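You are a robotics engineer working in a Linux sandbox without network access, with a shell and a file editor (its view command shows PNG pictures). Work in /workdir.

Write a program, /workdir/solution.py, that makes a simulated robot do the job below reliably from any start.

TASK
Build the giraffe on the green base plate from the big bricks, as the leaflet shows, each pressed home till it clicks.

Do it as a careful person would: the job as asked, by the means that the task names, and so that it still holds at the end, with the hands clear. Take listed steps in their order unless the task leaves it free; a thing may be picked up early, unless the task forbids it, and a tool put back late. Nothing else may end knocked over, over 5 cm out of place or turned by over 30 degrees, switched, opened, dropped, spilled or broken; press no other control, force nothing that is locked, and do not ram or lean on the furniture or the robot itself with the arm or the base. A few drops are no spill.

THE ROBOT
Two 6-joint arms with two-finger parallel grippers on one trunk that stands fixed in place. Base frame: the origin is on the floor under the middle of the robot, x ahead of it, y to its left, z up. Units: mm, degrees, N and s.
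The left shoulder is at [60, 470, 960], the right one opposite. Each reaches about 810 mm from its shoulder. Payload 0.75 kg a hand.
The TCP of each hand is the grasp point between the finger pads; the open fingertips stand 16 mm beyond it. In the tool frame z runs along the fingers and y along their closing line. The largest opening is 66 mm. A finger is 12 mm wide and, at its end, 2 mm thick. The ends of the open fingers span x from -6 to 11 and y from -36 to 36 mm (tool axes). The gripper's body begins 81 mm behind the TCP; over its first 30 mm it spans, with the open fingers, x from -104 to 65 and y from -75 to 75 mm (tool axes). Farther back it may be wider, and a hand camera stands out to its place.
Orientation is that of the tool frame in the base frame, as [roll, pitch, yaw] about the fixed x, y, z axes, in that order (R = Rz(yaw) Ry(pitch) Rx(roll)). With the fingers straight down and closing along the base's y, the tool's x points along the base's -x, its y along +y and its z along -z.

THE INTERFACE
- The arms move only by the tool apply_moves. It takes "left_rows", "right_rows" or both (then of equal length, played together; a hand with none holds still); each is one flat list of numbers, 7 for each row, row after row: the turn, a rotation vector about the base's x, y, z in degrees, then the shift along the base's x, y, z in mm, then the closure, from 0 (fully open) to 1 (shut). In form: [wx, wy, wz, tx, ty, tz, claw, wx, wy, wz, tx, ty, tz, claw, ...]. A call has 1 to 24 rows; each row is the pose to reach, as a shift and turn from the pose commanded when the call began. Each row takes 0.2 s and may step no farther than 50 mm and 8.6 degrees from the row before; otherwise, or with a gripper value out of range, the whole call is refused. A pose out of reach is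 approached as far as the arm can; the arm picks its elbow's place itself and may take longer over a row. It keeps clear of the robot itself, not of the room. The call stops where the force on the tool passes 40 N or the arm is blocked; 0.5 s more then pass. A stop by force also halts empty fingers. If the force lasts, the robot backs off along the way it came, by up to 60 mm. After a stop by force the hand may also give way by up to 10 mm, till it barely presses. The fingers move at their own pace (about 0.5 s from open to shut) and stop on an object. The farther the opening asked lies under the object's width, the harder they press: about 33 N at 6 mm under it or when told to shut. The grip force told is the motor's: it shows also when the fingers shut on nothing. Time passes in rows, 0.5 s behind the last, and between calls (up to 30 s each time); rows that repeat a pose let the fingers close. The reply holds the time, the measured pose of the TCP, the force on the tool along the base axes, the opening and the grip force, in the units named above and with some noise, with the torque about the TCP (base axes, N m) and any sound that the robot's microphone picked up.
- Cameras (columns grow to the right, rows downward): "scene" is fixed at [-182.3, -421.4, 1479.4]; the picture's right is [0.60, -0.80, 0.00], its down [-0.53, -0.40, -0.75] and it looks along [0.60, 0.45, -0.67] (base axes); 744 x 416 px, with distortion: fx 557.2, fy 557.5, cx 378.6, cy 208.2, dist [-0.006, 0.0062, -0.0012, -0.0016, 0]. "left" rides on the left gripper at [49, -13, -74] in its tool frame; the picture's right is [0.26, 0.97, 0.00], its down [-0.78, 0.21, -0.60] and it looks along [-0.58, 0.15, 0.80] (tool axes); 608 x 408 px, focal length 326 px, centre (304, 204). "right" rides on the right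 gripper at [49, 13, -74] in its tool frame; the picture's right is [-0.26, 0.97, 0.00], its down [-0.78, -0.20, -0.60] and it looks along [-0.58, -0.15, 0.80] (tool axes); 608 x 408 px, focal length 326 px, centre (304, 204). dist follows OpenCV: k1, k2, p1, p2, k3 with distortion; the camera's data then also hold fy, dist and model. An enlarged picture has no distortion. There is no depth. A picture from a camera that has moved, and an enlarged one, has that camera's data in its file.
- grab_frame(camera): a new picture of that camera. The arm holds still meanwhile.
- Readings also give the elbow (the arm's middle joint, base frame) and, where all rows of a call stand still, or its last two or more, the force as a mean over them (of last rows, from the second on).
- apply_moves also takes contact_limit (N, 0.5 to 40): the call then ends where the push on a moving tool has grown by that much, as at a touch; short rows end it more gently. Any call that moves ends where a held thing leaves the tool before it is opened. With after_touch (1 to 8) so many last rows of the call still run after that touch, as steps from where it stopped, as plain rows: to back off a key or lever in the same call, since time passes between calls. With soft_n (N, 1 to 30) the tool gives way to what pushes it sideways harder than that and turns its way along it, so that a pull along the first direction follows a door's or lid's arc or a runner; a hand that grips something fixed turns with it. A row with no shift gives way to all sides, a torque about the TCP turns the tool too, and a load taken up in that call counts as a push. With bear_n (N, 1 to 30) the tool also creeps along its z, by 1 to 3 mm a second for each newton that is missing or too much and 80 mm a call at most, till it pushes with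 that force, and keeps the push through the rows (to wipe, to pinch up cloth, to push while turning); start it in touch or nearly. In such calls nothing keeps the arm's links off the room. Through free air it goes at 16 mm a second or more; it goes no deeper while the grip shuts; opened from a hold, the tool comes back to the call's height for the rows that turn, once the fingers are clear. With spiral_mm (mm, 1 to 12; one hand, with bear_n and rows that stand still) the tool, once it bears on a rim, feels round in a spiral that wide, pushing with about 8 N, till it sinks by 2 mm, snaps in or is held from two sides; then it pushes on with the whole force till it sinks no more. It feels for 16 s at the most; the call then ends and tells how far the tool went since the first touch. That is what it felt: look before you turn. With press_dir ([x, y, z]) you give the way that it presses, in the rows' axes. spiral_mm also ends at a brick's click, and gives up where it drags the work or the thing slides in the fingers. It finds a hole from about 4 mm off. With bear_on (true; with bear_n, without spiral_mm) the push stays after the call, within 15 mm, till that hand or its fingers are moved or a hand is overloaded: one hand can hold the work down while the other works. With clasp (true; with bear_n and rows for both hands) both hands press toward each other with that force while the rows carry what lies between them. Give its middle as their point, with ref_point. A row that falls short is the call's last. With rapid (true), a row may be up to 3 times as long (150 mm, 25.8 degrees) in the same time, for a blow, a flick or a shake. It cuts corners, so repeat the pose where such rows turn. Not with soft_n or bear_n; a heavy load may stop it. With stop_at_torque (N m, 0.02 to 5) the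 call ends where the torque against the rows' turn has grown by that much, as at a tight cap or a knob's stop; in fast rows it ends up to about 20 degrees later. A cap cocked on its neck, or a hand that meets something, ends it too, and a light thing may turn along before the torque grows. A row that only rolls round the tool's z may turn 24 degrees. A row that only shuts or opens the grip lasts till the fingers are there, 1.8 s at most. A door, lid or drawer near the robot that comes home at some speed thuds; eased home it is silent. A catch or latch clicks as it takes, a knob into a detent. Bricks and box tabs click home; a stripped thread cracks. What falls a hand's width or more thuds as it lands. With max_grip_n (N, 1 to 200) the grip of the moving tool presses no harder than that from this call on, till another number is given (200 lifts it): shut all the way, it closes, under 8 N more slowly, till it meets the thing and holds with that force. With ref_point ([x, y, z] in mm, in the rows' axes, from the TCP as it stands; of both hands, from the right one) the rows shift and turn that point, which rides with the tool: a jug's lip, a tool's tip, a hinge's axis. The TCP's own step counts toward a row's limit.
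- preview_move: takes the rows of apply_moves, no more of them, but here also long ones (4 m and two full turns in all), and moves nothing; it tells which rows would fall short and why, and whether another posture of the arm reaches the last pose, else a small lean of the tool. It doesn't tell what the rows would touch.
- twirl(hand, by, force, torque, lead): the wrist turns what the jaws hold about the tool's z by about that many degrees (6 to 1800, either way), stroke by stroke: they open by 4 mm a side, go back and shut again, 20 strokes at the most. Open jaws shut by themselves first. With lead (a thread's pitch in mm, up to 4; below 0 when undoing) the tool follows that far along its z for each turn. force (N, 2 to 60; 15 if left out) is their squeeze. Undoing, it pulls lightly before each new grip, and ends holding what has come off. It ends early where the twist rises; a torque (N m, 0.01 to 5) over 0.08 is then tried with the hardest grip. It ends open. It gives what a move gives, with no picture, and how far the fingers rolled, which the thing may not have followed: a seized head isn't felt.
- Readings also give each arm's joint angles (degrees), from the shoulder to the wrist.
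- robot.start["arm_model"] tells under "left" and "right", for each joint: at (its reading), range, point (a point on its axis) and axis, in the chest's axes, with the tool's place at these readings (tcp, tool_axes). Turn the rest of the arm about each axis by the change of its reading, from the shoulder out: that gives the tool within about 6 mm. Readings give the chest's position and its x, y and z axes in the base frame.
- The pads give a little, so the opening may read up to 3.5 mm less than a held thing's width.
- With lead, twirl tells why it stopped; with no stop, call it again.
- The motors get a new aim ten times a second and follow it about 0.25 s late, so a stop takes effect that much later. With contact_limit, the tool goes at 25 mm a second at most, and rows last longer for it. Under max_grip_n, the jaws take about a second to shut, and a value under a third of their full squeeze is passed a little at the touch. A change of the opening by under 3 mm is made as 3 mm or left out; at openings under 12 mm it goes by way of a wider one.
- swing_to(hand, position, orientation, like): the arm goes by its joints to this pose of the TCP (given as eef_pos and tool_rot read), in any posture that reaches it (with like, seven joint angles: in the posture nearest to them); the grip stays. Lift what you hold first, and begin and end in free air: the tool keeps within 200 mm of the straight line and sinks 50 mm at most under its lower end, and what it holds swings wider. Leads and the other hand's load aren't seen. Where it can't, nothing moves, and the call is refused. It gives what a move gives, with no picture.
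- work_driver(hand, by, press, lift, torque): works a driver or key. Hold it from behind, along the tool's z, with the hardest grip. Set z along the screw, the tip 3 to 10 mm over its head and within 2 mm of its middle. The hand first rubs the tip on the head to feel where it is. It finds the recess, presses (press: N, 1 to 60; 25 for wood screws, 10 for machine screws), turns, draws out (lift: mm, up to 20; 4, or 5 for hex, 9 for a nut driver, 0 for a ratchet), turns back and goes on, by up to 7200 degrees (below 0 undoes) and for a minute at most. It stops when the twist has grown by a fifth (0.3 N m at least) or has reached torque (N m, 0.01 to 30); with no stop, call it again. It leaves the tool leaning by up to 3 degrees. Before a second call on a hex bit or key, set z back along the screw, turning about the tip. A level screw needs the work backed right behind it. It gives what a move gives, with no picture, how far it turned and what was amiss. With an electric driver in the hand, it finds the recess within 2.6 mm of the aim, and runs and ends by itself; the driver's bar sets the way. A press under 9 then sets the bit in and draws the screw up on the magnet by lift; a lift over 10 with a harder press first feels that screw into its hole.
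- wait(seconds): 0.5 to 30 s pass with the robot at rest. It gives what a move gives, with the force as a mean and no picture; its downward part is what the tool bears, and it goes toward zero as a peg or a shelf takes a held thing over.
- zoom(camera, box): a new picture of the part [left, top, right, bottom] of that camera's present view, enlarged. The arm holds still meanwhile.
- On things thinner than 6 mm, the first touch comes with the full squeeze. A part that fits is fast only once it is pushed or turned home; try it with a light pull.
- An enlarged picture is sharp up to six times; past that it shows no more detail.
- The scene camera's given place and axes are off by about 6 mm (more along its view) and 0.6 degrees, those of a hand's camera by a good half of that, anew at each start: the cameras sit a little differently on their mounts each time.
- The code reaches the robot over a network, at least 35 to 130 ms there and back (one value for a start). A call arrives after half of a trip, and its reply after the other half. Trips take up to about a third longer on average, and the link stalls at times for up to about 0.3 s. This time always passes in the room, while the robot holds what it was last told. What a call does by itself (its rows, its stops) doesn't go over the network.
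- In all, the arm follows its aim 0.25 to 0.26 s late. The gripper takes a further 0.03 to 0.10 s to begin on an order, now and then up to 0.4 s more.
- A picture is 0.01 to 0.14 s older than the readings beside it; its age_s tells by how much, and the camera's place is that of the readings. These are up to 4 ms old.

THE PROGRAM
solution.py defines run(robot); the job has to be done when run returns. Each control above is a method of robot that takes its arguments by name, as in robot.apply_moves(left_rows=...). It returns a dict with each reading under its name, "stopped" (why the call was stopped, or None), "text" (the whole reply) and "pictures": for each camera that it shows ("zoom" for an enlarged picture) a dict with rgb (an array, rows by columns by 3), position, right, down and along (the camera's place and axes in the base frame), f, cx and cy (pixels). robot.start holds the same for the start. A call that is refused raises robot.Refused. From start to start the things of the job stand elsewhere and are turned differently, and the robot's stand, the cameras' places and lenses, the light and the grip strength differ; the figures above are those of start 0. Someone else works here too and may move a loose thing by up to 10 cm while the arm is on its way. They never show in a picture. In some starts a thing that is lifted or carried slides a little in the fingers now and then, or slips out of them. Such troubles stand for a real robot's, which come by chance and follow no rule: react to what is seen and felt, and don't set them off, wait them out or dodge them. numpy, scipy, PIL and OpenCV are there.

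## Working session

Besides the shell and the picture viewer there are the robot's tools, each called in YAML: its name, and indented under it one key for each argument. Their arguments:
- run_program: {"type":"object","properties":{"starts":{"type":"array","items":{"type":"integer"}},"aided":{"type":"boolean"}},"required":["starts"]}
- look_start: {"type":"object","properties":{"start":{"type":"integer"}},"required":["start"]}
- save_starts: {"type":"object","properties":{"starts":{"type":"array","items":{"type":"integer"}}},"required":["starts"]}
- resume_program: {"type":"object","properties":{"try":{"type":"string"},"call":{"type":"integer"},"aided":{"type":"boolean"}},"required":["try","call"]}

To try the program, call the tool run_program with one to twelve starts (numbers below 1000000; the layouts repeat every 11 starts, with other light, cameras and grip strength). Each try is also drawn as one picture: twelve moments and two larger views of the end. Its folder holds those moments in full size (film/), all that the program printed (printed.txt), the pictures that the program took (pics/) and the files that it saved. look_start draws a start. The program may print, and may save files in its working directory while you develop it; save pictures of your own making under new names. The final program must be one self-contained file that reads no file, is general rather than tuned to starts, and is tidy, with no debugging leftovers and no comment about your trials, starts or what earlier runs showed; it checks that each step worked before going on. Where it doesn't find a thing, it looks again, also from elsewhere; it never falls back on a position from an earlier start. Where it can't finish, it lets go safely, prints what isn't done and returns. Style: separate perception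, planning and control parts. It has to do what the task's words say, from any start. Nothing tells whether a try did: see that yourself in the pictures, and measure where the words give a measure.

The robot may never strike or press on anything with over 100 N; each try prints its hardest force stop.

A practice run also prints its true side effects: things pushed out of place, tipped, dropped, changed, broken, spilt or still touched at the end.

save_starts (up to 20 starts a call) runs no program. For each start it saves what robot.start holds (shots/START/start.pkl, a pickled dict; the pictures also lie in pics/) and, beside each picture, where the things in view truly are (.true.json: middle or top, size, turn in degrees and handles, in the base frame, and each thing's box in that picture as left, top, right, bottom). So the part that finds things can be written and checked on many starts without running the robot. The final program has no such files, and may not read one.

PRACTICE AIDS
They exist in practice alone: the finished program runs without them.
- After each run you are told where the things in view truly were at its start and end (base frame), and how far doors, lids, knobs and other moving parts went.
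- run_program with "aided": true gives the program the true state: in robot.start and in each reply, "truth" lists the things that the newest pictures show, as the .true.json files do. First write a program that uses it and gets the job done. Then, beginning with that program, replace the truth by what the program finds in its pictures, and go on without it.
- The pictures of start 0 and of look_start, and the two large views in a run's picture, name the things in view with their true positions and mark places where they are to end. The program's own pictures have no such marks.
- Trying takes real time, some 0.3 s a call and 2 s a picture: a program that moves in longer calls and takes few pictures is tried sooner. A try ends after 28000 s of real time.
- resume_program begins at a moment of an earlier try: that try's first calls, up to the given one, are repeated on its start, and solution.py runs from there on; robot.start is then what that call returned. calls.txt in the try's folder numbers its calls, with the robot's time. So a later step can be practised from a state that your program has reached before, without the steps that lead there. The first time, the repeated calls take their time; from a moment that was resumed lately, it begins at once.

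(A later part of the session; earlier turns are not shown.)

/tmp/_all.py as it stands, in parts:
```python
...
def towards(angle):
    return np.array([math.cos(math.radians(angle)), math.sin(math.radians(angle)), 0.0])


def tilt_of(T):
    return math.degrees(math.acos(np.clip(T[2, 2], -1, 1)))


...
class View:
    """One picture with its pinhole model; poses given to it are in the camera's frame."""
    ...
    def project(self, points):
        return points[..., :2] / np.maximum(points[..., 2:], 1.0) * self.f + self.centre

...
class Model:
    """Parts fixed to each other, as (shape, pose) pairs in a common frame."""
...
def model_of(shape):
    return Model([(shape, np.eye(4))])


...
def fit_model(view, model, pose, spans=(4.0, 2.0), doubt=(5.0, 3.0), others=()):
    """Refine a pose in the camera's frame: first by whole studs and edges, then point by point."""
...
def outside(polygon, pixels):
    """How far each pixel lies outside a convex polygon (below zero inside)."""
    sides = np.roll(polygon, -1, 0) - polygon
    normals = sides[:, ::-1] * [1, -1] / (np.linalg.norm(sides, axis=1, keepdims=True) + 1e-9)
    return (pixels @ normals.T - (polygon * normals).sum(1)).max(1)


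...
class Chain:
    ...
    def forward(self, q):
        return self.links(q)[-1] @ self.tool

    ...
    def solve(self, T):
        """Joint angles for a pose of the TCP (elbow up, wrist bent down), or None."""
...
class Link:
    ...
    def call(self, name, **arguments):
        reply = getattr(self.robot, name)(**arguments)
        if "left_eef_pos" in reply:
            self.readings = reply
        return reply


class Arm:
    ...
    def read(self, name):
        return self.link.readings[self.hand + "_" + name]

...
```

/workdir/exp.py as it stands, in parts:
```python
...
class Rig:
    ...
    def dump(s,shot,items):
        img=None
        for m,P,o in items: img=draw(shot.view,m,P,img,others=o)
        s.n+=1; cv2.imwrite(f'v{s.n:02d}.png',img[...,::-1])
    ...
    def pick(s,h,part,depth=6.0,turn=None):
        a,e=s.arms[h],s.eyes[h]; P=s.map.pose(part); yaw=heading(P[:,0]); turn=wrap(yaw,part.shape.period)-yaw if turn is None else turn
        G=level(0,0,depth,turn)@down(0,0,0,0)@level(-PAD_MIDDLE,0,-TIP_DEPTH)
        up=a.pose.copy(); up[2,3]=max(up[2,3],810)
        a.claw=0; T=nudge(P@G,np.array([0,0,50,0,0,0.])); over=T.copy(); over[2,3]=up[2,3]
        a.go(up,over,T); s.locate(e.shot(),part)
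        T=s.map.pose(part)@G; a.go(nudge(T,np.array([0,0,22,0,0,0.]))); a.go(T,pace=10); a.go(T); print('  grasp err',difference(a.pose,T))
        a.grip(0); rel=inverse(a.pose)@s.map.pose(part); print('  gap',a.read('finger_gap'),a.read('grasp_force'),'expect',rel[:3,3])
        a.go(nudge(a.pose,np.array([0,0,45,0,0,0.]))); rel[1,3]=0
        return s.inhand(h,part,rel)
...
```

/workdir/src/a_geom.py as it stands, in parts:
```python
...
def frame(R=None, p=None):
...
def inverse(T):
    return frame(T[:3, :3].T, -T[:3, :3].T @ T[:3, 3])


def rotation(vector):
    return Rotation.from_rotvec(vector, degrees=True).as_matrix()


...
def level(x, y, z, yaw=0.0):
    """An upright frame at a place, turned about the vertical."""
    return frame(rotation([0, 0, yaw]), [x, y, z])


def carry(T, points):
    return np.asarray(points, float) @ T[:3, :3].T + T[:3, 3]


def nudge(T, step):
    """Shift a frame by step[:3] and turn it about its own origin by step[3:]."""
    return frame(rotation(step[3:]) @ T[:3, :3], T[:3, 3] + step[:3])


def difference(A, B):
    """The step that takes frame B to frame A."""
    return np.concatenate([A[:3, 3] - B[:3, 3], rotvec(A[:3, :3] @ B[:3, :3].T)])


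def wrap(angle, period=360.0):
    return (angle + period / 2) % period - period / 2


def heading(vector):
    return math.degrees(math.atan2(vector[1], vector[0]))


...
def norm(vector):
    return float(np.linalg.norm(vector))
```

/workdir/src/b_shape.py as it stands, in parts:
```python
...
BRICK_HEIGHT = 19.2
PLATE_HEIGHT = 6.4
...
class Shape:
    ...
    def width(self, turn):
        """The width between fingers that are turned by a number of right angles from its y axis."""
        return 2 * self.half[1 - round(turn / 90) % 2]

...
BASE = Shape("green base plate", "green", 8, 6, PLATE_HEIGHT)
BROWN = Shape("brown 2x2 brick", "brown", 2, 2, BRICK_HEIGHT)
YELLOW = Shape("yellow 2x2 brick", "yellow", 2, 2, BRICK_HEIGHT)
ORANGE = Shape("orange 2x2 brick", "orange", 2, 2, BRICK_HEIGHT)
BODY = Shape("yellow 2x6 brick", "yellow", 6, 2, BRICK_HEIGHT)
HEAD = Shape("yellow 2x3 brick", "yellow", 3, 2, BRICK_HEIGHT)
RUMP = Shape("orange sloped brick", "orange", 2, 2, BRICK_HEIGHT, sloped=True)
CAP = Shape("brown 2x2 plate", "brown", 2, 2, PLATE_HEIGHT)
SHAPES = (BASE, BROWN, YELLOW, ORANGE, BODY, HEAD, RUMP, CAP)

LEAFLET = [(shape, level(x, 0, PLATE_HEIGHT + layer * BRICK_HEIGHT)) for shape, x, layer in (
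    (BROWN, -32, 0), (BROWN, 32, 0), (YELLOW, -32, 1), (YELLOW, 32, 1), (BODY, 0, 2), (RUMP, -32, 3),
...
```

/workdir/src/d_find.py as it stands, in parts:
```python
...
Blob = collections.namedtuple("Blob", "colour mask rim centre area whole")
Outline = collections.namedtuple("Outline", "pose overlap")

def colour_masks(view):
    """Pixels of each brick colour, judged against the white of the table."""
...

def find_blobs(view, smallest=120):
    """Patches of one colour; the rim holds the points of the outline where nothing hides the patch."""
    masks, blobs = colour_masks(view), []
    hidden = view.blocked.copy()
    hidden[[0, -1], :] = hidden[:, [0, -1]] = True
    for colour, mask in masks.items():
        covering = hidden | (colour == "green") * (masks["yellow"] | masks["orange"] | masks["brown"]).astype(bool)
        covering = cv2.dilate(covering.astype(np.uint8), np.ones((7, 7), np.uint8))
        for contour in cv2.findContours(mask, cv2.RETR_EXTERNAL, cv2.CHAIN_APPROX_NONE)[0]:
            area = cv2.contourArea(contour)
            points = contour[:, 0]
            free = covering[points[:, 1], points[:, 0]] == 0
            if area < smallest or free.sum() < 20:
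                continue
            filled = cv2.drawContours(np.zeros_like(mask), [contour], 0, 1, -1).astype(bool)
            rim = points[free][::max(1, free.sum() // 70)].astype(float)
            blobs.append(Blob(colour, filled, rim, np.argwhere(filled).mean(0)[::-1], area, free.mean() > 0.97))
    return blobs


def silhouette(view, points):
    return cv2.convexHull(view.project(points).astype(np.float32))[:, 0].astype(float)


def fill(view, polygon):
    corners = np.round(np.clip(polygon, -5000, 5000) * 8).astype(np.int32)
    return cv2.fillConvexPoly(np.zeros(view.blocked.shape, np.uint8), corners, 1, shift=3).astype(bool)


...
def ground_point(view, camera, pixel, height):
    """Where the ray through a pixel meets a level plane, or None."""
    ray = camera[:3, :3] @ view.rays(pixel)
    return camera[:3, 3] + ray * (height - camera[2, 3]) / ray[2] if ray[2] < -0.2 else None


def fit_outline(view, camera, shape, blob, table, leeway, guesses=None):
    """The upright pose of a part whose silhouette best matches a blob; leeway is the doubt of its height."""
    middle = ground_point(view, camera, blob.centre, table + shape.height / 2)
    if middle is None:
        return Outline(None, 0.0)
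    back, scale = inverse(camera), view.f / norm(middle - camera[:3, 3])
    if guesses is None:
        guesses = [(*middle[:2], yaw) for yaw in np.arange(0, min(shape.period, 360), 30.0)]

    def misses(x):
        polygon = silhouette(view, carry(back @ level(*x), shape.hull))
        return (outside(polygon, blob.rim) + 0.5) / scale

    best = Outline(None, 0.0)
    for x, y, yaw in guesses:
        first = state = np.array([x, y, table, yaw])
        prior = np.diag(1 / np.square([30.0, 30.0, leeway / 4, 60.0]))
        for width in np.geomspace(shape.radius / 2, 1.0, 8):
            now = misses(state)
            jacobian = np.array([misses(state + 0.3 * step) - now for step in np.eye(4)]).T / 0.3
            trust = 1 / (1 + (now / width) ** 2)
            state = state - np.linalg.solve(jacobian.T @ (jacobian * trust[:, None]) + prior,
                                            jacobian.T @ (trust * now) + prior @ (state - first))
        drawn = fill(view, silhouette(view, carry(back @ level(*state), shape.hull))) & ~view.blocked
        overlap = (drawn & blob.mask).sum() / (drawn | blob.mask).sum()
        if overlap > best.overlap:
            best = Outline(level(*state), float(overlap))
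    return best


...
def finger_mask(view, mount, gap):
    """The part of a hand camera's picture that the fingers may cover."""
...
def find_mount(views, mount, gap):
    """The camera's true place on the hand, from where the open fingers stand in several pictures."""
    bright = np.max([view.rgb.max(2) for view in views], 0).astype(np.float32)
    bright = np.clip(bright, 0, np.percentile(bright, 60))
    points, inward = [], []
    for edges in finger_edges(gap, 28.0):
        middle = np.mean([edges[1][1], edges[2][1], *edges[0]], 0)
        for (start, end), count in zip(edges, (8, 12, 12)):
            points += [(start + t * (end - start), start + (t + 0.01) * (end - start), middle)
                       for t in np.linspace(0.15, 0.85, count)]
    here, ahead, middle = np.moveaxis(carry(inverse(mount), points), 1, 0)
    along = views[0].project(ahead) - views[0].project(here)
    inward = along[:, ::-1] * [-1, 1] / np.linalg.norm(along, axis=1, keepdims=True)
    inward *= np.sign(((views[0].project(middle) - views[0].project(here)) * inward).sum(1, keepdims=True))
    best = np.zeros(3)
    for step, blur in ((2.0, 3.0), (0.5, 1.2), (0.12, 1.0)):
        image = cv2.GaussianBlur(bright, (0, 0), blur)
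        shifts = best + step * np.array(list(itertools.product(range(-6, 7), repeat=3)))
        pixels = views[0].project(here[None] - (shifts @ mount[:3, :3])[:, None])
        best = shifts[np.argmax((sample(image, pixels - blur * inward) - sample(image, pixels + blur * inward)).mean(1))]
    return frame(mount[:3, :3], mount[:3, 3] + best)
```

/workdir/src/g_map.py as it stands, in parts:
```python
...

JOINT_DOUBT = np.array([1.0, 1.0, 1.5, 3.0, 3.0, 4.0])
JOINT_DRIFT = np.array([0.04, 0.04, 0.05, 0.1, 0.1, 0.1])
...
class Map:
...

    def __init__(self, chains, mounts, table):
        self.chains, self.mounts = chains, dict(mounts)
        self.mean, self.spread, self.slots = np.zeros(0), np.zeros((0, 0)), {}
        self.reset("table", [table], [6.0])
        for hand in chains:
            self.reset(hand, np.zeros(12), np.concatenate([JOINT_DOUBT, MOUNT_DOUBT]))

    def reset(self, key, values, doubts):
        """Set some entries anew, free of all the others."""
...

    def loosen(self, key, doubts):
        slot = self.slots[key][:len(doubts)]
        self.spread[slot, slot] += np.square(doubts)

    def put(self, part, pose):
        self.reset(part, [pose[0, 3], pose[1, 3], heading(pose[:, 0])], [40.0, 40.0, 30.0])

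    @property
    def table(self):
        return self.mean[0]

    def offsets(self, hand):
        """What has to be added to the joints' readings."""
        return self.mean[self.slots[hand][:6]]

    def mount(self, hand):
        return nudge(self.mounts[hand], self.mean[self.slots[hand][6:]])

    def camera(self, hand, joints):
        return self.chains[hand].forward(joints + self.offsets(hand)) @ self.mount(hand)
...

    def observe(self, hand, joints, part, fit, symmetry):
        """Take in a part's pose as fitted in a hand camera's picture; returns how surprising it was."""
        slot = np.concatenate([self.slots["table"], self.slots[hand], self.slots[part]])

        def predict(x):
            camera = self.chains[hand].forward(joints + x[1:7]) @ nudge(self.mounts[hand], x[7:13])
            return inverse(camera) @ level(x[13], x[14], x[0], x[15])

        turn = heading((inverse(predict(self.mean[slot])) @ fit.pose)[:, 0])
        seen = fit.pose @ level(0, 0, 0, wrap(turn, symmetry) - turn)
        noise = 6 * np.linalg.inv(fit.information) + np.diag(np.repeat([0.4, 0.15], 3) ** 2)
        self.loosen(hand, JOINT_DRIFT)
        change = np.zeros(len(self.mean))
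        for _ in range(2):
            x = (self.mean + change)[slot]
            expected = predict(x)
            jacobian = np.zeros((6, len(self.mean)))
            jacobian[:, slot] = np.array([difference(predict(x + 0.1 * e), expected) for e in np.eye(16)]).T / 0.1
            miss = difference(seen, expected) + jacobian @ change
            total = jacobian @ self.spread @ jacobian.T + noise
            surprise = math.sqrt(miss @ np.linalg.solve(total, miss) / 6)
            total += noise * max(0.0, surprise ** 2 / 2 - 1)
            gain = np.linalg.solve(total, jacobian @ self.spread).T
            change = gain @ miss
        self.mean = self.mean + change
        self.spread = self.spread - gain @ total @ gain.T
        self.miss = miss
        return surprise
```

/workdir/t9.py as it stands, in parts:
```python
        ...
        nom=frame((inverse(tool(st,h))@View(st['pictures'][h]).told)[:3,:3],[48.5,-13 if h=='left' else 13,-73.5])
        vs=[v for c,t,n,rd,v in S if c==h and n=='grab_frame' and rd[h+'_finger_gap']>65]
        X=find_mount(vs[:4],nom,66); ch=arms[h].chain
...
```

```bash
cd /workdir && python - <<'E'
s=open('src/g_map.py').read()
a=s.index('    def observe(')
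s=s[:a]+'''    def weigh(self, hand, joints, part, fit):
        """What a part's pose as fitted in a hand camera's picture would change, and how surprising it is."""
        slot = np.concatenate([self.slots["table"], self.slots[hand], self.slots[part]])

        def predict(x):
            camera = self.chains[hand].forward(joints + x[1:7]) @ nudge(self.mounts[hand], x[7:13])
            return inverse(camera) @ level(x[13], x[14], x[0], x[15])

        turn = heading((inverse(predict(self.mean[slot])) @ fit.pose)[:, 0])
        seen = fit.pose @ level(0, 0, 0, wrap(turn, part.period) - turn)
        noise = 6 * np.linalg.inv(fit.information) + np.diag(np.repeat([0.4, 0.15], 3) ** 2)
        change = np.zeros(len(self.mean))
        for _ in range(2):
            x = (self.mean + change)[slot]
            expected = predict(x)
            jacobian = np.zeros((6, len(self.mean)))
            jacobian[:, slot] = np.array([difference(predict(x + 0.1 * e), expected) for e in np.eye(16)]).T / 0.1
            miss = difference(seen, expected) + jacobian @ change
            total = jacobian @ self.spread @ jacobian.T + noise
            surprise = math.sqrt(miss @ np.linalg.solve(total, miss) / 6)
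            total += noise * max(0.0, surprise ** 2 / 2 - 1)
            gain = np.linalg.solve(total, jacobian @ self.spread).T
            change = gain @ miss
        self.miss = miss  #dbg
        return surprise, change, gain @ total @ gain.T

    def observe(self, hand, joints, part, fit, limit):
        """Take in a fitted pose unless it is more surprising than the limit."""
        surprise, change, certainty = self.weigh(hand, joints, part, fit)
        self.surprise = surprise  #dbg
        if surprise < limit:
            self.mean, self.spread = self.mean + change, self.spread - certainty
        return surprise < limit

'''
s=s.replace('''    def __init__(self, chains, mounts, table):
''','''    def __init__(self, chains, mounts):
''').replace('self.reset("table", [table], [6.0])','self.reset("table", [TABLE_GUESS], [40.0])')
s=s.replace('JOINT_DOUBT = ','TABLE_GUESS = 750.0\nJOINT_DOUBT = ',1)
s=s.replace('''    def offsets(self, hand):''','''    @property
    def table_doubt(self):
        return math.sqrt(self.spread[0, 0])

    def offsets(self, hand):''')
open('src/g_map.py','w').write(s)
E
cat > src/h_eye.py <<'E'
# ---------------------------------------------------------------- perception: the hand cameras and the site

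GOOD_FIT = 0.62
SHARP_SCALE = 1.7


class Part:
    """One thing on the table; the base plate's model also holds what is built on it."""

    def __init__(self, shape):
        self.shape, self.model, self.period = shape, model_of(shape), shape.period


class Load:
    """A part in a hand, with its pose in the tool's frame."""

    def __init__(self, hand, shape, hold):
        self.hand, self.shape, self.hold = hand, shape, hold


class Site:
    """What is known of the parts: those on the table (the last seen last), those built and the one in a hand."""

    def __init__(self, world):
        self.world, self.base = world, Part(BASE)
        self.parts, self.built, self.load = [], [], None
        self.footprints = np.zeros((0, 2))

    @property
    def loose(self):
        return [part for part in self.parts if part is not self.base]

    def missing(self):
        """How many parts of each shape are still to be found."""
        wanted = collections.Counter([BASE] + [step.shape for step in LEAFLET[len(self.built):]])
        wanted.subtract([part.shape for part in self.parts] + ([self.load.shape] if self.load else []))
        return wanted

    def solids(self, but=None):
        return [(shape, self.world.pose(part) @ T) for part in self.parts if part is not but
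                for shape, T in part.model.parts]

    def add(self, part):
        """Take a part for true, and drop older sightings that cannot be true as well."""
        place = self.world.pose(part)[:3, 3]
        self.parts = [other for other in self.parts if other is not part and (
            BASE in (part.shape, other.shape) or norm(self.world.pose(other)[:3, 3] - place) > 26)] + [part]
        if self.missing()[part.shape] < 0:
            self.forget(next(other for other in self.parts if other.shape is part.shape))

    def forget(self, part):
        self.parts = [other for other in self.parts if other is not part]

    def attach(self, step):
        self.built.append(step)
        self.base.model = Model([(BASE, np.eye(4))] + [(done.shape, done.slot) for done in self.built])
        self.base.period = 360.0

    def note_ground(self):
        """Where parts stand there is table, and between them nothing else stands."""
        for part in self.parts:
            self.footprints = np.vstack([self.footprints, carry(self.world.pose(part), part.shape.foot)[:, :2]])
        if len(self.footprints):
            self.footprints = cv2.convexHull(self.footprints.astype(np.float32))[:, 0].astype(float)


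class Shot:
    """A hand camera's picture with the joints' readings that belong to it."""

    def __init__(self, picture, hand, joints, gap, world):
        self.view, self.hand, self.joints, self.world = View(picture), hand, joints, world
        self.view.blocked = finger_mask(self.view, world.mount(hand), gap)

    @property
    def camera(self):
        return self.world.camera(self.hand, self.joints)

    @functools.cached_property
    def masks(self):
        return colour_masks(self.view)

    def cover(self, solids):
        """The pixels that some solids, posed in the camera's frame, take up."""
        mask = np.zeros_like(self.view.blocked)
        for shape, T in solids:
            points = carry(T, shape.hull)
            if points[:, 2].min() > 10:
                mask |= fill(self.view, silhouette(self.view, points))
        return mask

    def in_camera(self, solids):
        back = inverse(self.camera)
        return [(shape, back @ T) for shape, T in solids]


class Eye:
    """Takes pictures with one hand's camera."""

    def __init__(self, arm, world):
        self.arm, self.world = arm, world
        self.lens = View(arm.link.robot.start["pictures"][arm.hand])

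    def shot(self, points=None):
        """A picture; enlarged about some points of the camera's frame if they are given."""
        arm, size = self.arm, np.array([self.lens.width, self.lens.height])
        share = 1.0
        if points is not None:
            pixels = self.lens.project(points).clip(0, size)
            share = max(((pixels.max(0) - pixels.min(0) + 40) / size).max(), 0.25)
        if share > 0.9:
            picture = arm.link.call("grab_frame", camera=arm.hand)["pictures"][arm.hand]
        else:
            corner = ((pixels.max(0) + pixels.min(0) - share * size) / 2).clip(0, size * (1 - share))
            box = [int(value) for value in (*corner, *(corner + share * size))]
            picture = arm.link.call("zoom", camera=arm.hand, box=box)["pictures"]["zoom"]
        return Shot(picture, arm.hand, arm.joints, arm.read("finger_gap"), self.world)

E
cat > src/i_scout.py <<'E'
# ---------------------------------------------------------------- perception: finding and measuring parts

class Scout:
    """Keeps the site's map true to what the hand cameras show."""

    def __init__(self, site):
        self.site, self.world = site, site.world

    def sweep(self, eye, near=None):
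        """Enter the parts in sight (or only those near a place), forget those that are gone; returns those seen."""
        shot, site, seen = eye.shot(), self.site, []
        self.world.loosen(shot.hand, JOINT_DRIFT)
        if site.load and site.load.hand == shot.hand:
            held = shot.cover([(site.load.shape, inverse(self.world.mount(shot.hand)) @ site.load.hold)])
            shot.view.blocked |= cv2.dilate(held.astype(np.uint8), np.ones((15, 15), np.uint8)).astype(bool)
        blobs = find_blobs(shot.view, shot.masks)
        for blob in sorted(blobs, key=lambda blob: (blob.colour != "green", -blob.area)):
            place = ground_point(shot.view, shot.camera, blob.centre, self.world.table + BRICK_HEIGHT / 2)
            if place is not None and (near is None or norm(place[:2] - near[:2]) < 70):
                seen.append(self.examine(eye, shot, blob))
        for part in site.parts:
            if part not in seen and self.is_gone(shot, part):
                log("gone", part.shape.name, self.world.pose(part)[:2, 3])  #dbg
                site.forget(part)
        return seen

    def is_gone(self, shot, part):
        own = shot.cover(shot.in_camera([(part.shape, self.world.pose(part))]))
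        clear = own & ~shot.view.blocked & ~shot.cover(shot.in_camera(self.site.solids(but=part)))
        distance = norm(self.world.pose(part)[:3, 3] - shot.camera[:3, 3])
        enough = 2 * part.shape.half.prod() * (shot.view.f / distance) ** 2
        return clear.sum() > enough and shot.masks[part.shape.colour][clear].mean() < 0.15

    def outlines(self, shot, blob):
        """The shapes that a patch may show, each with its outline."""
        site, view = self.site, shot.view
        if site.base in site.parts and blob.colour != "green":
            built = shot.cover(shot.in_camera([(s, self.world.pose(site.base) @ T) for s, T in site.base.model.parts[1:]]))
            if built[blob.mask].mean() > 0.5:
                return []
        guesses = {shape: None for shape in SHAPES if shape.colour == blob.colour and (blob.whole or shape is BASE)}
        for part in [] if guesses else site.loose:
            pose = self.world.pose(part)
            if part.shape.colour == blob.colour and shot.cover(shot.in_camera([(part.shape, pose)]))[blob.mask].mean() > 0.3:
                guesses[part.shape] = [(*pose[:2, 3], heading(pose[:, 0]))]
        leeway = 8 + 2 * self.world.table_doubt
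        found = [(shape, fit_outline(view, shot.camera, shape, blob, self.world.table, leeway, guess))
                 for shape, guess in guesses.items()]
        return [(shape, outline) for shape, outline in found if outline.overlap > 0.6 and outline.in_sight > 0.55]

    def examine(self, eye, shot, blob):
        """Find out which part a patch shows and enter it in the map."""
        outlines = self.outlines(shot, blob)
        if not outlines:
            return None
        back, close = inverse(shot.camera), shot
        points = np.vstack([carry(back @ outline.pose, shape.hull) for shape, outline in outlines])
        if shot.view.f / points[:, 2].mean() < SHARP_SCALE:
            close = eye.shot(points)
        middle = outlines[0][1].pose[:3, 3]
        others = shot.in_camera([(s, T) for s, T in self.site.solids() if 26 < norm(T[:2, 3] - middle[:2]) < 130
                                 and blob.colour != "green"])
        fits = []
        for shape, outline in outlines:
            model = self.site.base.model if shape is BASE else model_of(shape)
            turns = (0, 90, 180, 270) if shape.sloped else (0, 180) if len(model.parts) > 1 else (0,)
            for turn in turns:
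                fit = fit_model(close.view, model, back @ outline.pose @ level(0, 0, 0, turn), others=others)
                fits.append((fit.score + 0.3 * outline.overlap, shape, fit))
        log("examine", blob.colour, middle[:2].round(), [(s.name[-8:], round(f.score, 2), round((m - f.score) / 0.3, 2)) for m, s, f in fits])  #dbg
        for _, shape, fit in sorted(fits, key=lambda entry: -entry[0]):
            part = self.enter(close, shape, fit) if fit.score > GOOD_FIT else None
            if part:
                dump(close, [(part.model, fit.pose, others)])  #dbg
                return part
        dump(close, [], "no")  #dbg
        return None

    def enter(self, shot, shape, fit):
        """Match a fit with a known part, or else make a new one of it, if it stands upright on the table."""
        site, world, pose = self.site, self.world, shot.camera @ fit.pose
        known = [part for part in site.parts if part.shape is shape and norm(world.pose(part)[:2, 3] - pose[:2, 3]) < 45]
        part = next((part for part in known if world.observe(shot.hand, shot.joints, part, fit, 2.5)), None)
        if part is None:
            part = Part(shape)
            part.period = site.base.period if shape is BASE else shape.period
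            world.put(part, pose)
            if not world.observe(shot.hand, shot.joints, part, fit, 4.0):
                log("  refused", shape.name, round(world.surprise, 1), world.miss)  #dbg
                return None
            if shape is BASE:
                world.slots[site.base], part = world.slots.pop(part), site.base
        log("  entered", shape.name, part in known, round(world.surprise, 1), world.mean[world.slots[part]], truth(shape, pose))  #dbg
        site.add(part)
        return part

    def in_hand(self, shot, load):
        """Measure how a part lies in the fingers; returns its pose in the camera's frame, or None."""
        mount = self.world.mount(load.hand)
        best = fit_model(shot.view, model_of(load.shape), inverse(mount) @ load.hold, (3.0, 1.5), (3.0, 3.0))
        for x, z, turn in itertools.product((0, -6, 6), (0, 6), (0, -10, 10)):
            if best.score > GOOD_FIT + 0.12:
                break
            guess = nudge(load.hold, np.array([x, 0, z, 0, turn, 0]))
            fit = fit_model(shot.view, model_of(load.shape), inverse(mount) @ guess, (4.0, 2.0), (5.0, 6.0))
            best = max(best, fit, key=lambda fit: fit.score)
        if best.score < GOOD_FIT:
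            dump(shot, [], "hand")  #dbg
            return None
        log(f"  in hand {best.score:.2f}", (mount @ best.pose)[:3, 3], "moved", difference(mount @ best.pose, load.hold))  #dbg
        load.hold = mount @ best.pose
        return best.pose

    def base_behind(self, shot, shape, pose):
        """Measure the base plate, about where it was, behind a part posed in the camera's frame."""
        base, world = self.site.base, self.world
        fit = fit_model(shot.view, base.model, inverse(shot.camera) @ world.pose(base), others=[(shape, pose)])
        if fit.score < GOOD_FIT:
            log("  base fit", fit.score); dump(shot, [], "base")  #dbg
            return None
        solids = [(s, fit.pose @ T) for s, T in base.model.parts]
        free = ~shot.view.blocked & ~shot.cover(solids[1:] + [(shape, pose)])
        drawn, green = shot.cover(solids[:1]) & free, shot.masks["green"].astype(bool) & free
        around = cv2.dilate(drawn.astype(np.uint8), np.ones((61, 61), np.uint8)).astype(bool)
        overlap = (drawn & green).sum() / max(1, (drawn | green & around).sum())
        world.loosen(base, [1.5, 1.5, 1.0])
        world.loosen(shot.hand, JOINT_DRIFT)
        dump(shot, [(model_of(shape), pose, ()), (base.model, fit.pose, [(shape, pose)])])  #dbg
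        if overlap < 0.8:
            log("  base overlap", overlap)  #dbg
            return None
        world.observe(shot.hand, shot.joints, base, fit, 6.0)
        log(f"  base {fit.score:.2f} overlap {overlap:.2f} s {world.surprise:.1f}", world.mean[world.slots[base]])  #dbg
        return fit.pose

E
python - <<'E'
s=open('/workdir/src/d_find.py').read()
s=s.replace('"Outline", "pose overlap"','"Outline", "pose overlap in_sight"').replace('Outline(None, 0.0)','Outline(None, 0.0, 0.0)')
s=s.replace('''def find_blobs(view, smallest=120):''','''def find_blobs(view, masks, smallest=120):''').replace('masks, blobs = colour_masks(view), []\n    hidden = view.blocked.copy()','blobs, hidden = [], view.blocked.copy()')
s=s.replace('''        drawn = fill(view, silhouette(view, carry(back @ level(*state), shape.hull))) & ~view.blocked
''','''        polygon = silhouette(view, carry(back @ level(*state), shape.hull))
        drawn = fill(view, polygon) & ~view.blocked
''').replace('Outline(level(*state), float(overlap))','Outline(level(*state), float(overlap), drawn.sum() / cv2.contourArea(polygon.astype(np.float32)))')
open('/workdir/src/d_find.py','w').write(s)
s=open('/workdir/src/b_shape.py').read()
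a=s.index('LEAFLET = ')
s=s[:a]+'''Step = collections.namedtuple("Step", "shape slot spots")


def step_at(shape, x, layer, spots=(0,)):
    """A part's place on the base plate, and the spots of its top over what carries it."""
    return Step(shape, level(x, 0, PLATE_HEIGHT + layer * BRICK_HEIGHT), [(spot, 0, shape.height) for spot in spots])


LEAFLET = (step_at(BROWN, -32, 0), step_at(BROWN, 32, 0), step_at(YELLOW, -32, 1), step_at(YELLOW, 32, 1),
           step_at(BODY, 0, 2, (-32, 32)), step_at(RUMP, -32, 3, (6,)), step_at(ORANGE, 32, 3), step_at(YELLOW, 32, 4),
           step_at(ORANGE, 32, 5), step_at(HEAD, 40, 6, (-8,)), step_at(CAP, 32, 7))

'''
open('/workdir/src/b_shape.py','w').write(s)
s=open('/workdir/src/a_geom.py').read()
s=s.replace('''def difference(A, B):''','''def raised(T, height):
    return frame(T[:3, :3], T[:3, 3] + [0, 0, height])


def pointing_down(yaw, lean=0.0):
    """The tool's turn for fingers that point down, leaning toward the heading yaw, which its camera also faces."""
    return frame(rotation([0, 0, yaw]) @ rotation([0, 180 - lean, 0]))


def difference(A, B):''')
open('/workdir/src/a_geom.py','w').write(s)
E
```

```text
(no output)
```

```bash
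cd /workdir && python - <<'E'
s=open('src/i_scout.py').read()
s=s.replace('''                fit = fit_model(close.view, model, back @ outline.pose @ level(0, 0, 0, turn), others=others)
                fits.append((fit.score + 0.3 * outline.overlap, shape, fit))
''','''                guess = outline.pose @ level(0, 0, 0, turn)
                fit = fit_model(close.view, model, back @ guess, others=others)
                unturned = len(model.parts) > 1 and guess[:, 0] @ self.world.pose(self.site.base)[:, 0] > 0
                fits.append((fit.score + 0.3 * outline.overlap + 0.03 * unturned, shape, fit))
''')
open('src/i_scout.py','w').write(s)
E
cat > src/j_plan.py <<'E'
# ---------------------------------------------------------------- planning: grasps, places and ways

OPENING = 66.0
FINGER_PLAY = 14.0
TALLEST_THING = 240.0
SAFE_OVERHANG = 52.0
LEANS = (0, 12, 22, 32, 40)
SHOULDER_LIMIT = 66.0
PRESS_RESERVE = 2.5
STRAIGHTEST_ELBOW = 22.0

Grasp = collections.namedtuple("Grasp", "cost hand hold gap key")
Rake = collections.namedtuple("Rake", "hand touch shift")


@functools.lru_cache(None)
def hand_points(hand, gap):
    """Points on the outside of a gripper in its tool's frame: fingers, rail, cameras and wrist."""
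    points = []
    for back in (0, 6, 12, 20, 30, 42, 56, 70):
        xs = np.linspace(max(-0.9 - 0.35 * back, -22), min(9 + 0.2 * back, 24), 3)
        ys = gap / 2 + np.array([0, 2 + min(0.445 * back, 26)])
        points += itertools.product(xs, [*ys, *-ys], [TIP_DEPTH - back])
    side = -13 if hand == "left" else 13
    points += itertools.product((-28, 3, 34), np.linspace(-75, 75, 9), (-75, -105))
    points += itertools.product((42, 62), (side - 11, side + 11), (-64, -86))
    points += itertools.product(np.linspace(-104, -44, 4), (-26, 0, 26), (-81, -111, -140))
    points += itertools.product((-35, 0, 35), (-35, 0, 35), (-130, -160, -190, -220))
    return np.array(points, float)


def clearance(points, solids):
    return min((float(shape.distance(carry(inverse(T), points)).min()) for shape, T in solids), default=100.0)


def shortfall(value, wanted):
    return max(0.0, wanted - value)


class Planner:
    """Decides which hand takes what, how, and by which way. Nothing is known of the room beside the parts, so the
    grippers are kept as far as can be over the ground between the parts."""

    def __init__(self, site):
        self.site, self.world, self.chains = site, site.world, site.world.chains
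        self.failures = collections.Counter()

    def joints(self, hand, T, reserve=0.0):
        """The joints' readings at a true pose, or None if it is not well within reach."""
        chain = self.chains[hand]
        q = chain.solve(T)
        if q is None:
            return None
        q = q - self.world.offsets(hand)
        inside = (q > chain.limits[:, 0] + 8).all() and (q < chain.limits[:, 1] - [8, 0, 8, 8, 8, 8]).all()
        return q if inside and q[1] < SHOULDER_LIMIT - reserve and q[2] > STRAIGHTEST_ELBOW + reserve else None

    def bearing(self, hand, place):
        return heading(place - self.chains[hand].shoulder)

    def overhang(self, points):
        """How far the points that are low enough to meet something lie outside the known ground."""
        low = points[points[:, 2] < self.world.table + TALLEST_THING]
        if not len(low):
            return 0.0
        return float(outside(self.site.footprints, low[:, :2]).max()) if len(self.site.footprints) else 1000.0

    def risk(self, hand, T, gap, solids, least=1.5):
        """A cost for the gripper's standing at a pose, or None where it would touch something."""
        points = carry(T, hand_points(hand, round(gap)))
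        room = clearance(points, solids)
        if room < least or points[points[:, 2] > T[2, 3] + 5, 2].min() < self.world.table + 1:
            return None
        return 8 * shortfall(room, 8) + 2 * shortfall(SAFE_OVERHANG, self.overhang(points))

    def grasps(self, hand, shape, pose, solids, upright=False):
        """The ways for a hand to take a part, best first; upright ones only if it is to be built in."""
        found = []
        if norm(pose[:2, 3] - self.chains[hand].shoulder[:2]) > (610 if upright else 730):
            return found
        for turn, lean in itertools.product((0, 90, 180, 270), (0,) if upright else LEANS):
            gap = shape.width(turn) + FINGER_PLAY
            if gap > OPENING or turn % 180 and shape.period > 90 and (upright or shape.sloped):
                continue
            tool = pointing_down(turn, lean)
            lowest = carry(tool, [(9, 0, TIP_DEPTH), (-0.9, 0, TIP_DEPTH)])[:, 2].min()
            pad = carry(tool, (PAD_MIDDLE, 0, TIP_DEPTH - 5))
            tool[:3, 3] = -pad[0], -pad[1], (1.5 if shape.height < BRICK_HEIGHT else 4.0 if lean else 6.0) - lowest
            T = pose @ tool
            if self.joints(hand, T) is None or self.joints(hand, raised(T, 45)) is None:
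                continue
            risk, key = self.risk(hand, T, gap, solids), (hand, shape, *np.round(T[:2, 3] / 15), round(T[0, 0]), round(T[1, 0]), lean)
            if risk is not None:
                cost = risk + lean + 10 * (gap > 50) + 60 * self.failures[key]
                found.append(Grasp(cost, hand, inverse(tool), gap, key))
        return sorted(found, key=lambda grasp: grasp.cost)

    def seating(self, hand, step, hold, base, reserve=PRESS_RESERVE):
        """The best (cost, turn) for pressing a held part onto its place, or None."""
        earlier = LEAFLET[:[other is step for other in LEAFLET].index(True)]
        solids = [(BASE, base)] + [(other.shape, base @ other.slot) for other in earlier]
        found = []
        for turn in np.arange(0, 360, step.shape.period):
            T = base @ step.slot @ level(0, 0, 0, turn) @ inverse(hold)
            q = self.joints(hand, T, reserve)
            if q is None or tilt_of(T) < 168 or self.joints(hand, raised(T, 28)) is None:
                continue
            risk = self.risk(hand, T, 2 * step.shape.half[1] + FINGER_PLAY, solids, 0.3)
            if risk is not None and abs(hold[1, 1]) + (step.shape.period == 90) > 0.8:
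                found.append((risk + 0.05 * abs(q[5]) + 2 * shortfall(q[2], 35), turn))
        return min(found, default=None)

    def builders(self, step, base, reserve=PRESS_RESERVE):
        """The hands that reach a step's place."""
        holds = [inverse(level(0, 0, 22) @ pointing_down(turn)) for turn in (0, 180)]
        return [hand for hand in self.chains if any(self.seating(hand, step, hold, base, reserve) for hold in holds)]

    def finished(self, base, count=len(LEAFLET)):
        """The solids that the steps still to come, up to a count, will add."""
        return [(step.shape, base @ step.slot) for step in LEAFLET[len(self.site.built):count]]

    def moves_needed(self, shape, pose, solids, builders):
        """How often a part at a pose has to be set down before it can be built in; 3 if no hand can take it."""
        others = [hand for hand in self.chains if hand not in builders]
        for count, (hands, upright) in enumerate(((builders, True), (builders, False), (others, False))):
            costs = [grasp.cost for hand in hands for grasp in self.grasps(hand, shape, pose, solids, upright)]
            if costs:
                return count, min(costs)
        return 3, 0.0

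    def resting_place(self, hand, shape, hold, start, solids, builders, worst):
        """A free pose on the table from which the part needs the fewest moves, worst at the most, or None."""
        ground = self.site.footprints
        front = np.c_[np.full(len(ground), ground[:, 0].min()), ground[:, 1].clip(None, ground[:, 1].max() - 120)]
        ground = cv2.convexHull(np.vstack([ground, front]).astype(np.float32))[:, 0].astype(float)
        grid = np.array(list(itertools.product(*(np.arange(low, high, 12.0) for low, high in zip(ground.min(0), ground.max(0))))))
        grid = np.c_[grid, np.full(len(grid), self.world.table + 2)][outside(ground, grid) < -18]
        room = np.min([s.distance(carry(inverse(T), grid)) for s, T in solids], 0) - shape.half[1]
        reach = np.min([np.linalg.norm((grid - self.chains[h].shoulder)[:, :2], axis=1) for h in builders], 0)
        own = np.linalg.norm((grid - self.chains[hand].shoulder)[:, :2], axis=1)
        cost = 0.15 * np.linalg.norm(grid - start, axis=1) + 3 * (35 - room).clip(0) + 2 * (reach - 565).clip(0)
        tool_yaw, best = heading(-inverse(hold)[:3, 0]), (math.inf, None)
        span = 600 + 200 * math.sin(math.radians(180 - tilt_of(hold)))
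        for index in [i for i in np.argsort(cost) if room[i] > 14 and own[i] < span][:250]:
            if cost[index] > best[0]:
                break
            for swing in (0, -30, 30, -60, 60, -90, 90):
                pose = level(*grid[index, :2], self.world.table, self.bearing(hand, grid[index]) + swing - tool_yaw)
                T = pose @ inverse(hold)
                if self.joints(hand, T, 0.5) is None or self.joints(hand, raised(T, 45)) is None:
                    continue
                risk = self.risk(hand, T, shape.width(tool_yaw) + FINGER_PLAY, solids, 4.0)
                if risk is None or clearance(carry(pose, shape.foot) + [0, 0, 2], solids) < 12:
                    continue
                moves, effort = self.moves_needed(shape, pose, solids, builders)
                total = cost[index] + 0.5 * risk + 0.5 * effort + 400 * moves + 0.1 * abs(swing)
                if moves <= worst and total < best[0]:
                    best = total, pose
        return best[1]

    def base_shift(self, reserve):
        """The least shift of the base plate that brings all places within reach, with the parts in its way."""
        base, steps = self.world.pose(self.site.base), LEAFLET[len(self.site.built):]
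        if all(self.builders(step, base, reserve) for step in steps):
            return np.zeros(3), []
        best = math.inf, (np.zeros(3), [])
        for hand, swing in itertools.product(self.chains, (0, -25, 25, -50, 50)):
            for length in np.arange(8, min(best[0], 260), 8):
                shift = -length * towards(self.bearing(hand, base[:3, 3]) + swing)
                goal = frame(base[:3, :3], base[:3, 3] + shift)
                if all(self.builders(step, goal, PRESS_RESERVE + 2.5) for step in steps):
                    in_way = [part for part in self.site.loose if clearance(
                        carry(self.world.pose(part), part.shape.foot) + [0, 0, 2], self.swept(shift)) < 7]
                    cost = length + 25 * len(in_way) + 3 * max(0, outside(self.site.footprints, carry(goal, BASE.foot)[:, :2]).max() - 25)
                    best = min(best, (cost, (shift, in_way)), key=lambda entry: entry[0])
                    break
        return best[1]

    def swept(self, shift):
        base = self.world.pose(self.site.base)
        return [(BASE, frame(base[:3, :3], base[:3, 3] + share * shift)) for share in (0.33, 0.67, 1.0)]

    def rake(self, part, shift=None):
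        """How shut fingertips can draw a part over the table: by a shift, or else toward the nearer shoulder."""
        pose, shape, best = self.world.pose(part), part.shape, (math.inf, None)
        lanes = itertools.product((-48, -16, 16, 48), (-32, 32)) if shape is BASE else [(6 * shape.sloped, 0)]
        solids = [(s, T) for s, T in self.site.solids() if norm(T[:3, 3] - pose[:3, 3]) > 1]
        for (x, y), hand, lean, swing in itertools.product(lanes, self.chains, (*LEANS, 46), (0, -35, 35)):
            spot = carry(pose, (x, y, shape.height))
            bearing = self.bearing(hand, spot)
            pull = -30 * towards(bearing) if shift is None else shift
            tool = pointing_down(bearing + swing, lean)
            tool[:3, 3] = spot - carry(tool, (PAD_MIDDLE + 2.5 * (lean > 0), 0, TIP_DEPTH))
            tool[2, 3] += spot[2] - carry(tool, (9, 0, TIP_DEPTH))[2]
            if any(self.joints(hand, T) is None for T in (raised(tool, -3), raised(tool, 30), nudge(tool, np.r_[pull, 0, 0, 0]))):
                continue
            risk = self.risk(hand, tool, 0, solids, 5.0)
            if risk is not None:
                cost = risk + lean + 0.2 * abs(swing) + 0.5 * abs(np.cross(spot - pose[:3, 3], pull)[2]) / norm(pull)
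                best = min(best, (cost, Rake(hand, tool, pull)), key=lambda entry: entry[0])
        return best[1]

    def viewpoint(self, hand, place, height, swing=0.0):
        """A safe pose, about this high over the table, that shows a place of the table clear of the fingers."""
        mount = self.world.mount(hand)
        ray = mount[:3, :3] @ [0.0, -0.33, 1.0]
        for lean, yaw in itertools.product((0, 15, 30, 42), (swing, swing + self.bearing(hand, place))):
            T = pointing_down(yaw, lean)
            eye, down = carry(T, mount[:3, 3]), T[:3, :3] @ ray
            T[:3, 3] = np.append(place[:2], self.world.table) - eye + down * (height + eye[2]) / down[2]
            if self.joints(hand, T, 2.0) is not None and self.risk(hand, T, OPENING, self.site.solids(), 20.0) == 0:
                return T
        return None

    def route(self, hand, start, goal, gap):
        """Joint angles to pass from one pose to another, as low as is clear of everything."""
        chain, offsets, load, solids = self.chains[hand], self.world.offsets(hand), self.site.load, self.site.solids()
        points = hand_points(hand, round(gap))
        if load and load.hand == hand:
            points = np.vstack([points, carry(load.hold, load.shape.foot)])
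        ends = [carry(T, points) for T in (start, goal)]
        room = min(15.0, *(clearance(end, solids) - 1 for end in ends))
        overhang = max(SAFE_OVERHANG, *map(self.overhang, ends)) + 3
        middle = self.site.footprints.mean(0) if len(self.site.footprints) else goal[:2, 3]
        lowest, best = min(start[2, 3], goal[2, 3]), (math.inf, None)
        for lift, inward in itertools.product((0, 20, 45, 75, 110, 150, 200, 260), (0, 50, 100)):
            if lift + inward > best[0]:
                continue
            first, last = (raised(T, max(0, lowest + lift - T[2, 3])) for T in (start, goal))
            vias = [first, last]
            if inward:
                vias[1:1] = [nudge(T, np.r_[inward * towards(heading(middle - T[:2, 3])), 0, 0, 0]) for T in (first, last)]
            way = [chain.solve(T) for T in (start, *vias, goal)]
            if any(q is None or q[2] < STRAIGHTEST_ELBOW - 8 or q[1] > SHOULDER_LIMIT + 2 for q in way[1:-1]):
                continue
            passed = [carry(chain.forward(a + share * (b - a)), points) for a, b in zip(way, way[1:])
                      for share in np.linspace(0, 1, 2 + int(np.abs(b - a) @ [0.5, 0.5, 0.4, 0.2, 0.2, 0.1]))]
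            passed = np.vstack(passed)
            cost = (lift + inward + 60 * shortfall(clearance(passed, solids), room)
                    + 15 * shortfall(overhang, self.overhang(passed)))
            best = min(best, (cost, [q - offsets for q in way[1:]]), key=lambda entry: entry[0])
        log("  route", hand, round(best[0]))  #dbg
        return best[1]

E
```

```text
(no output)
```

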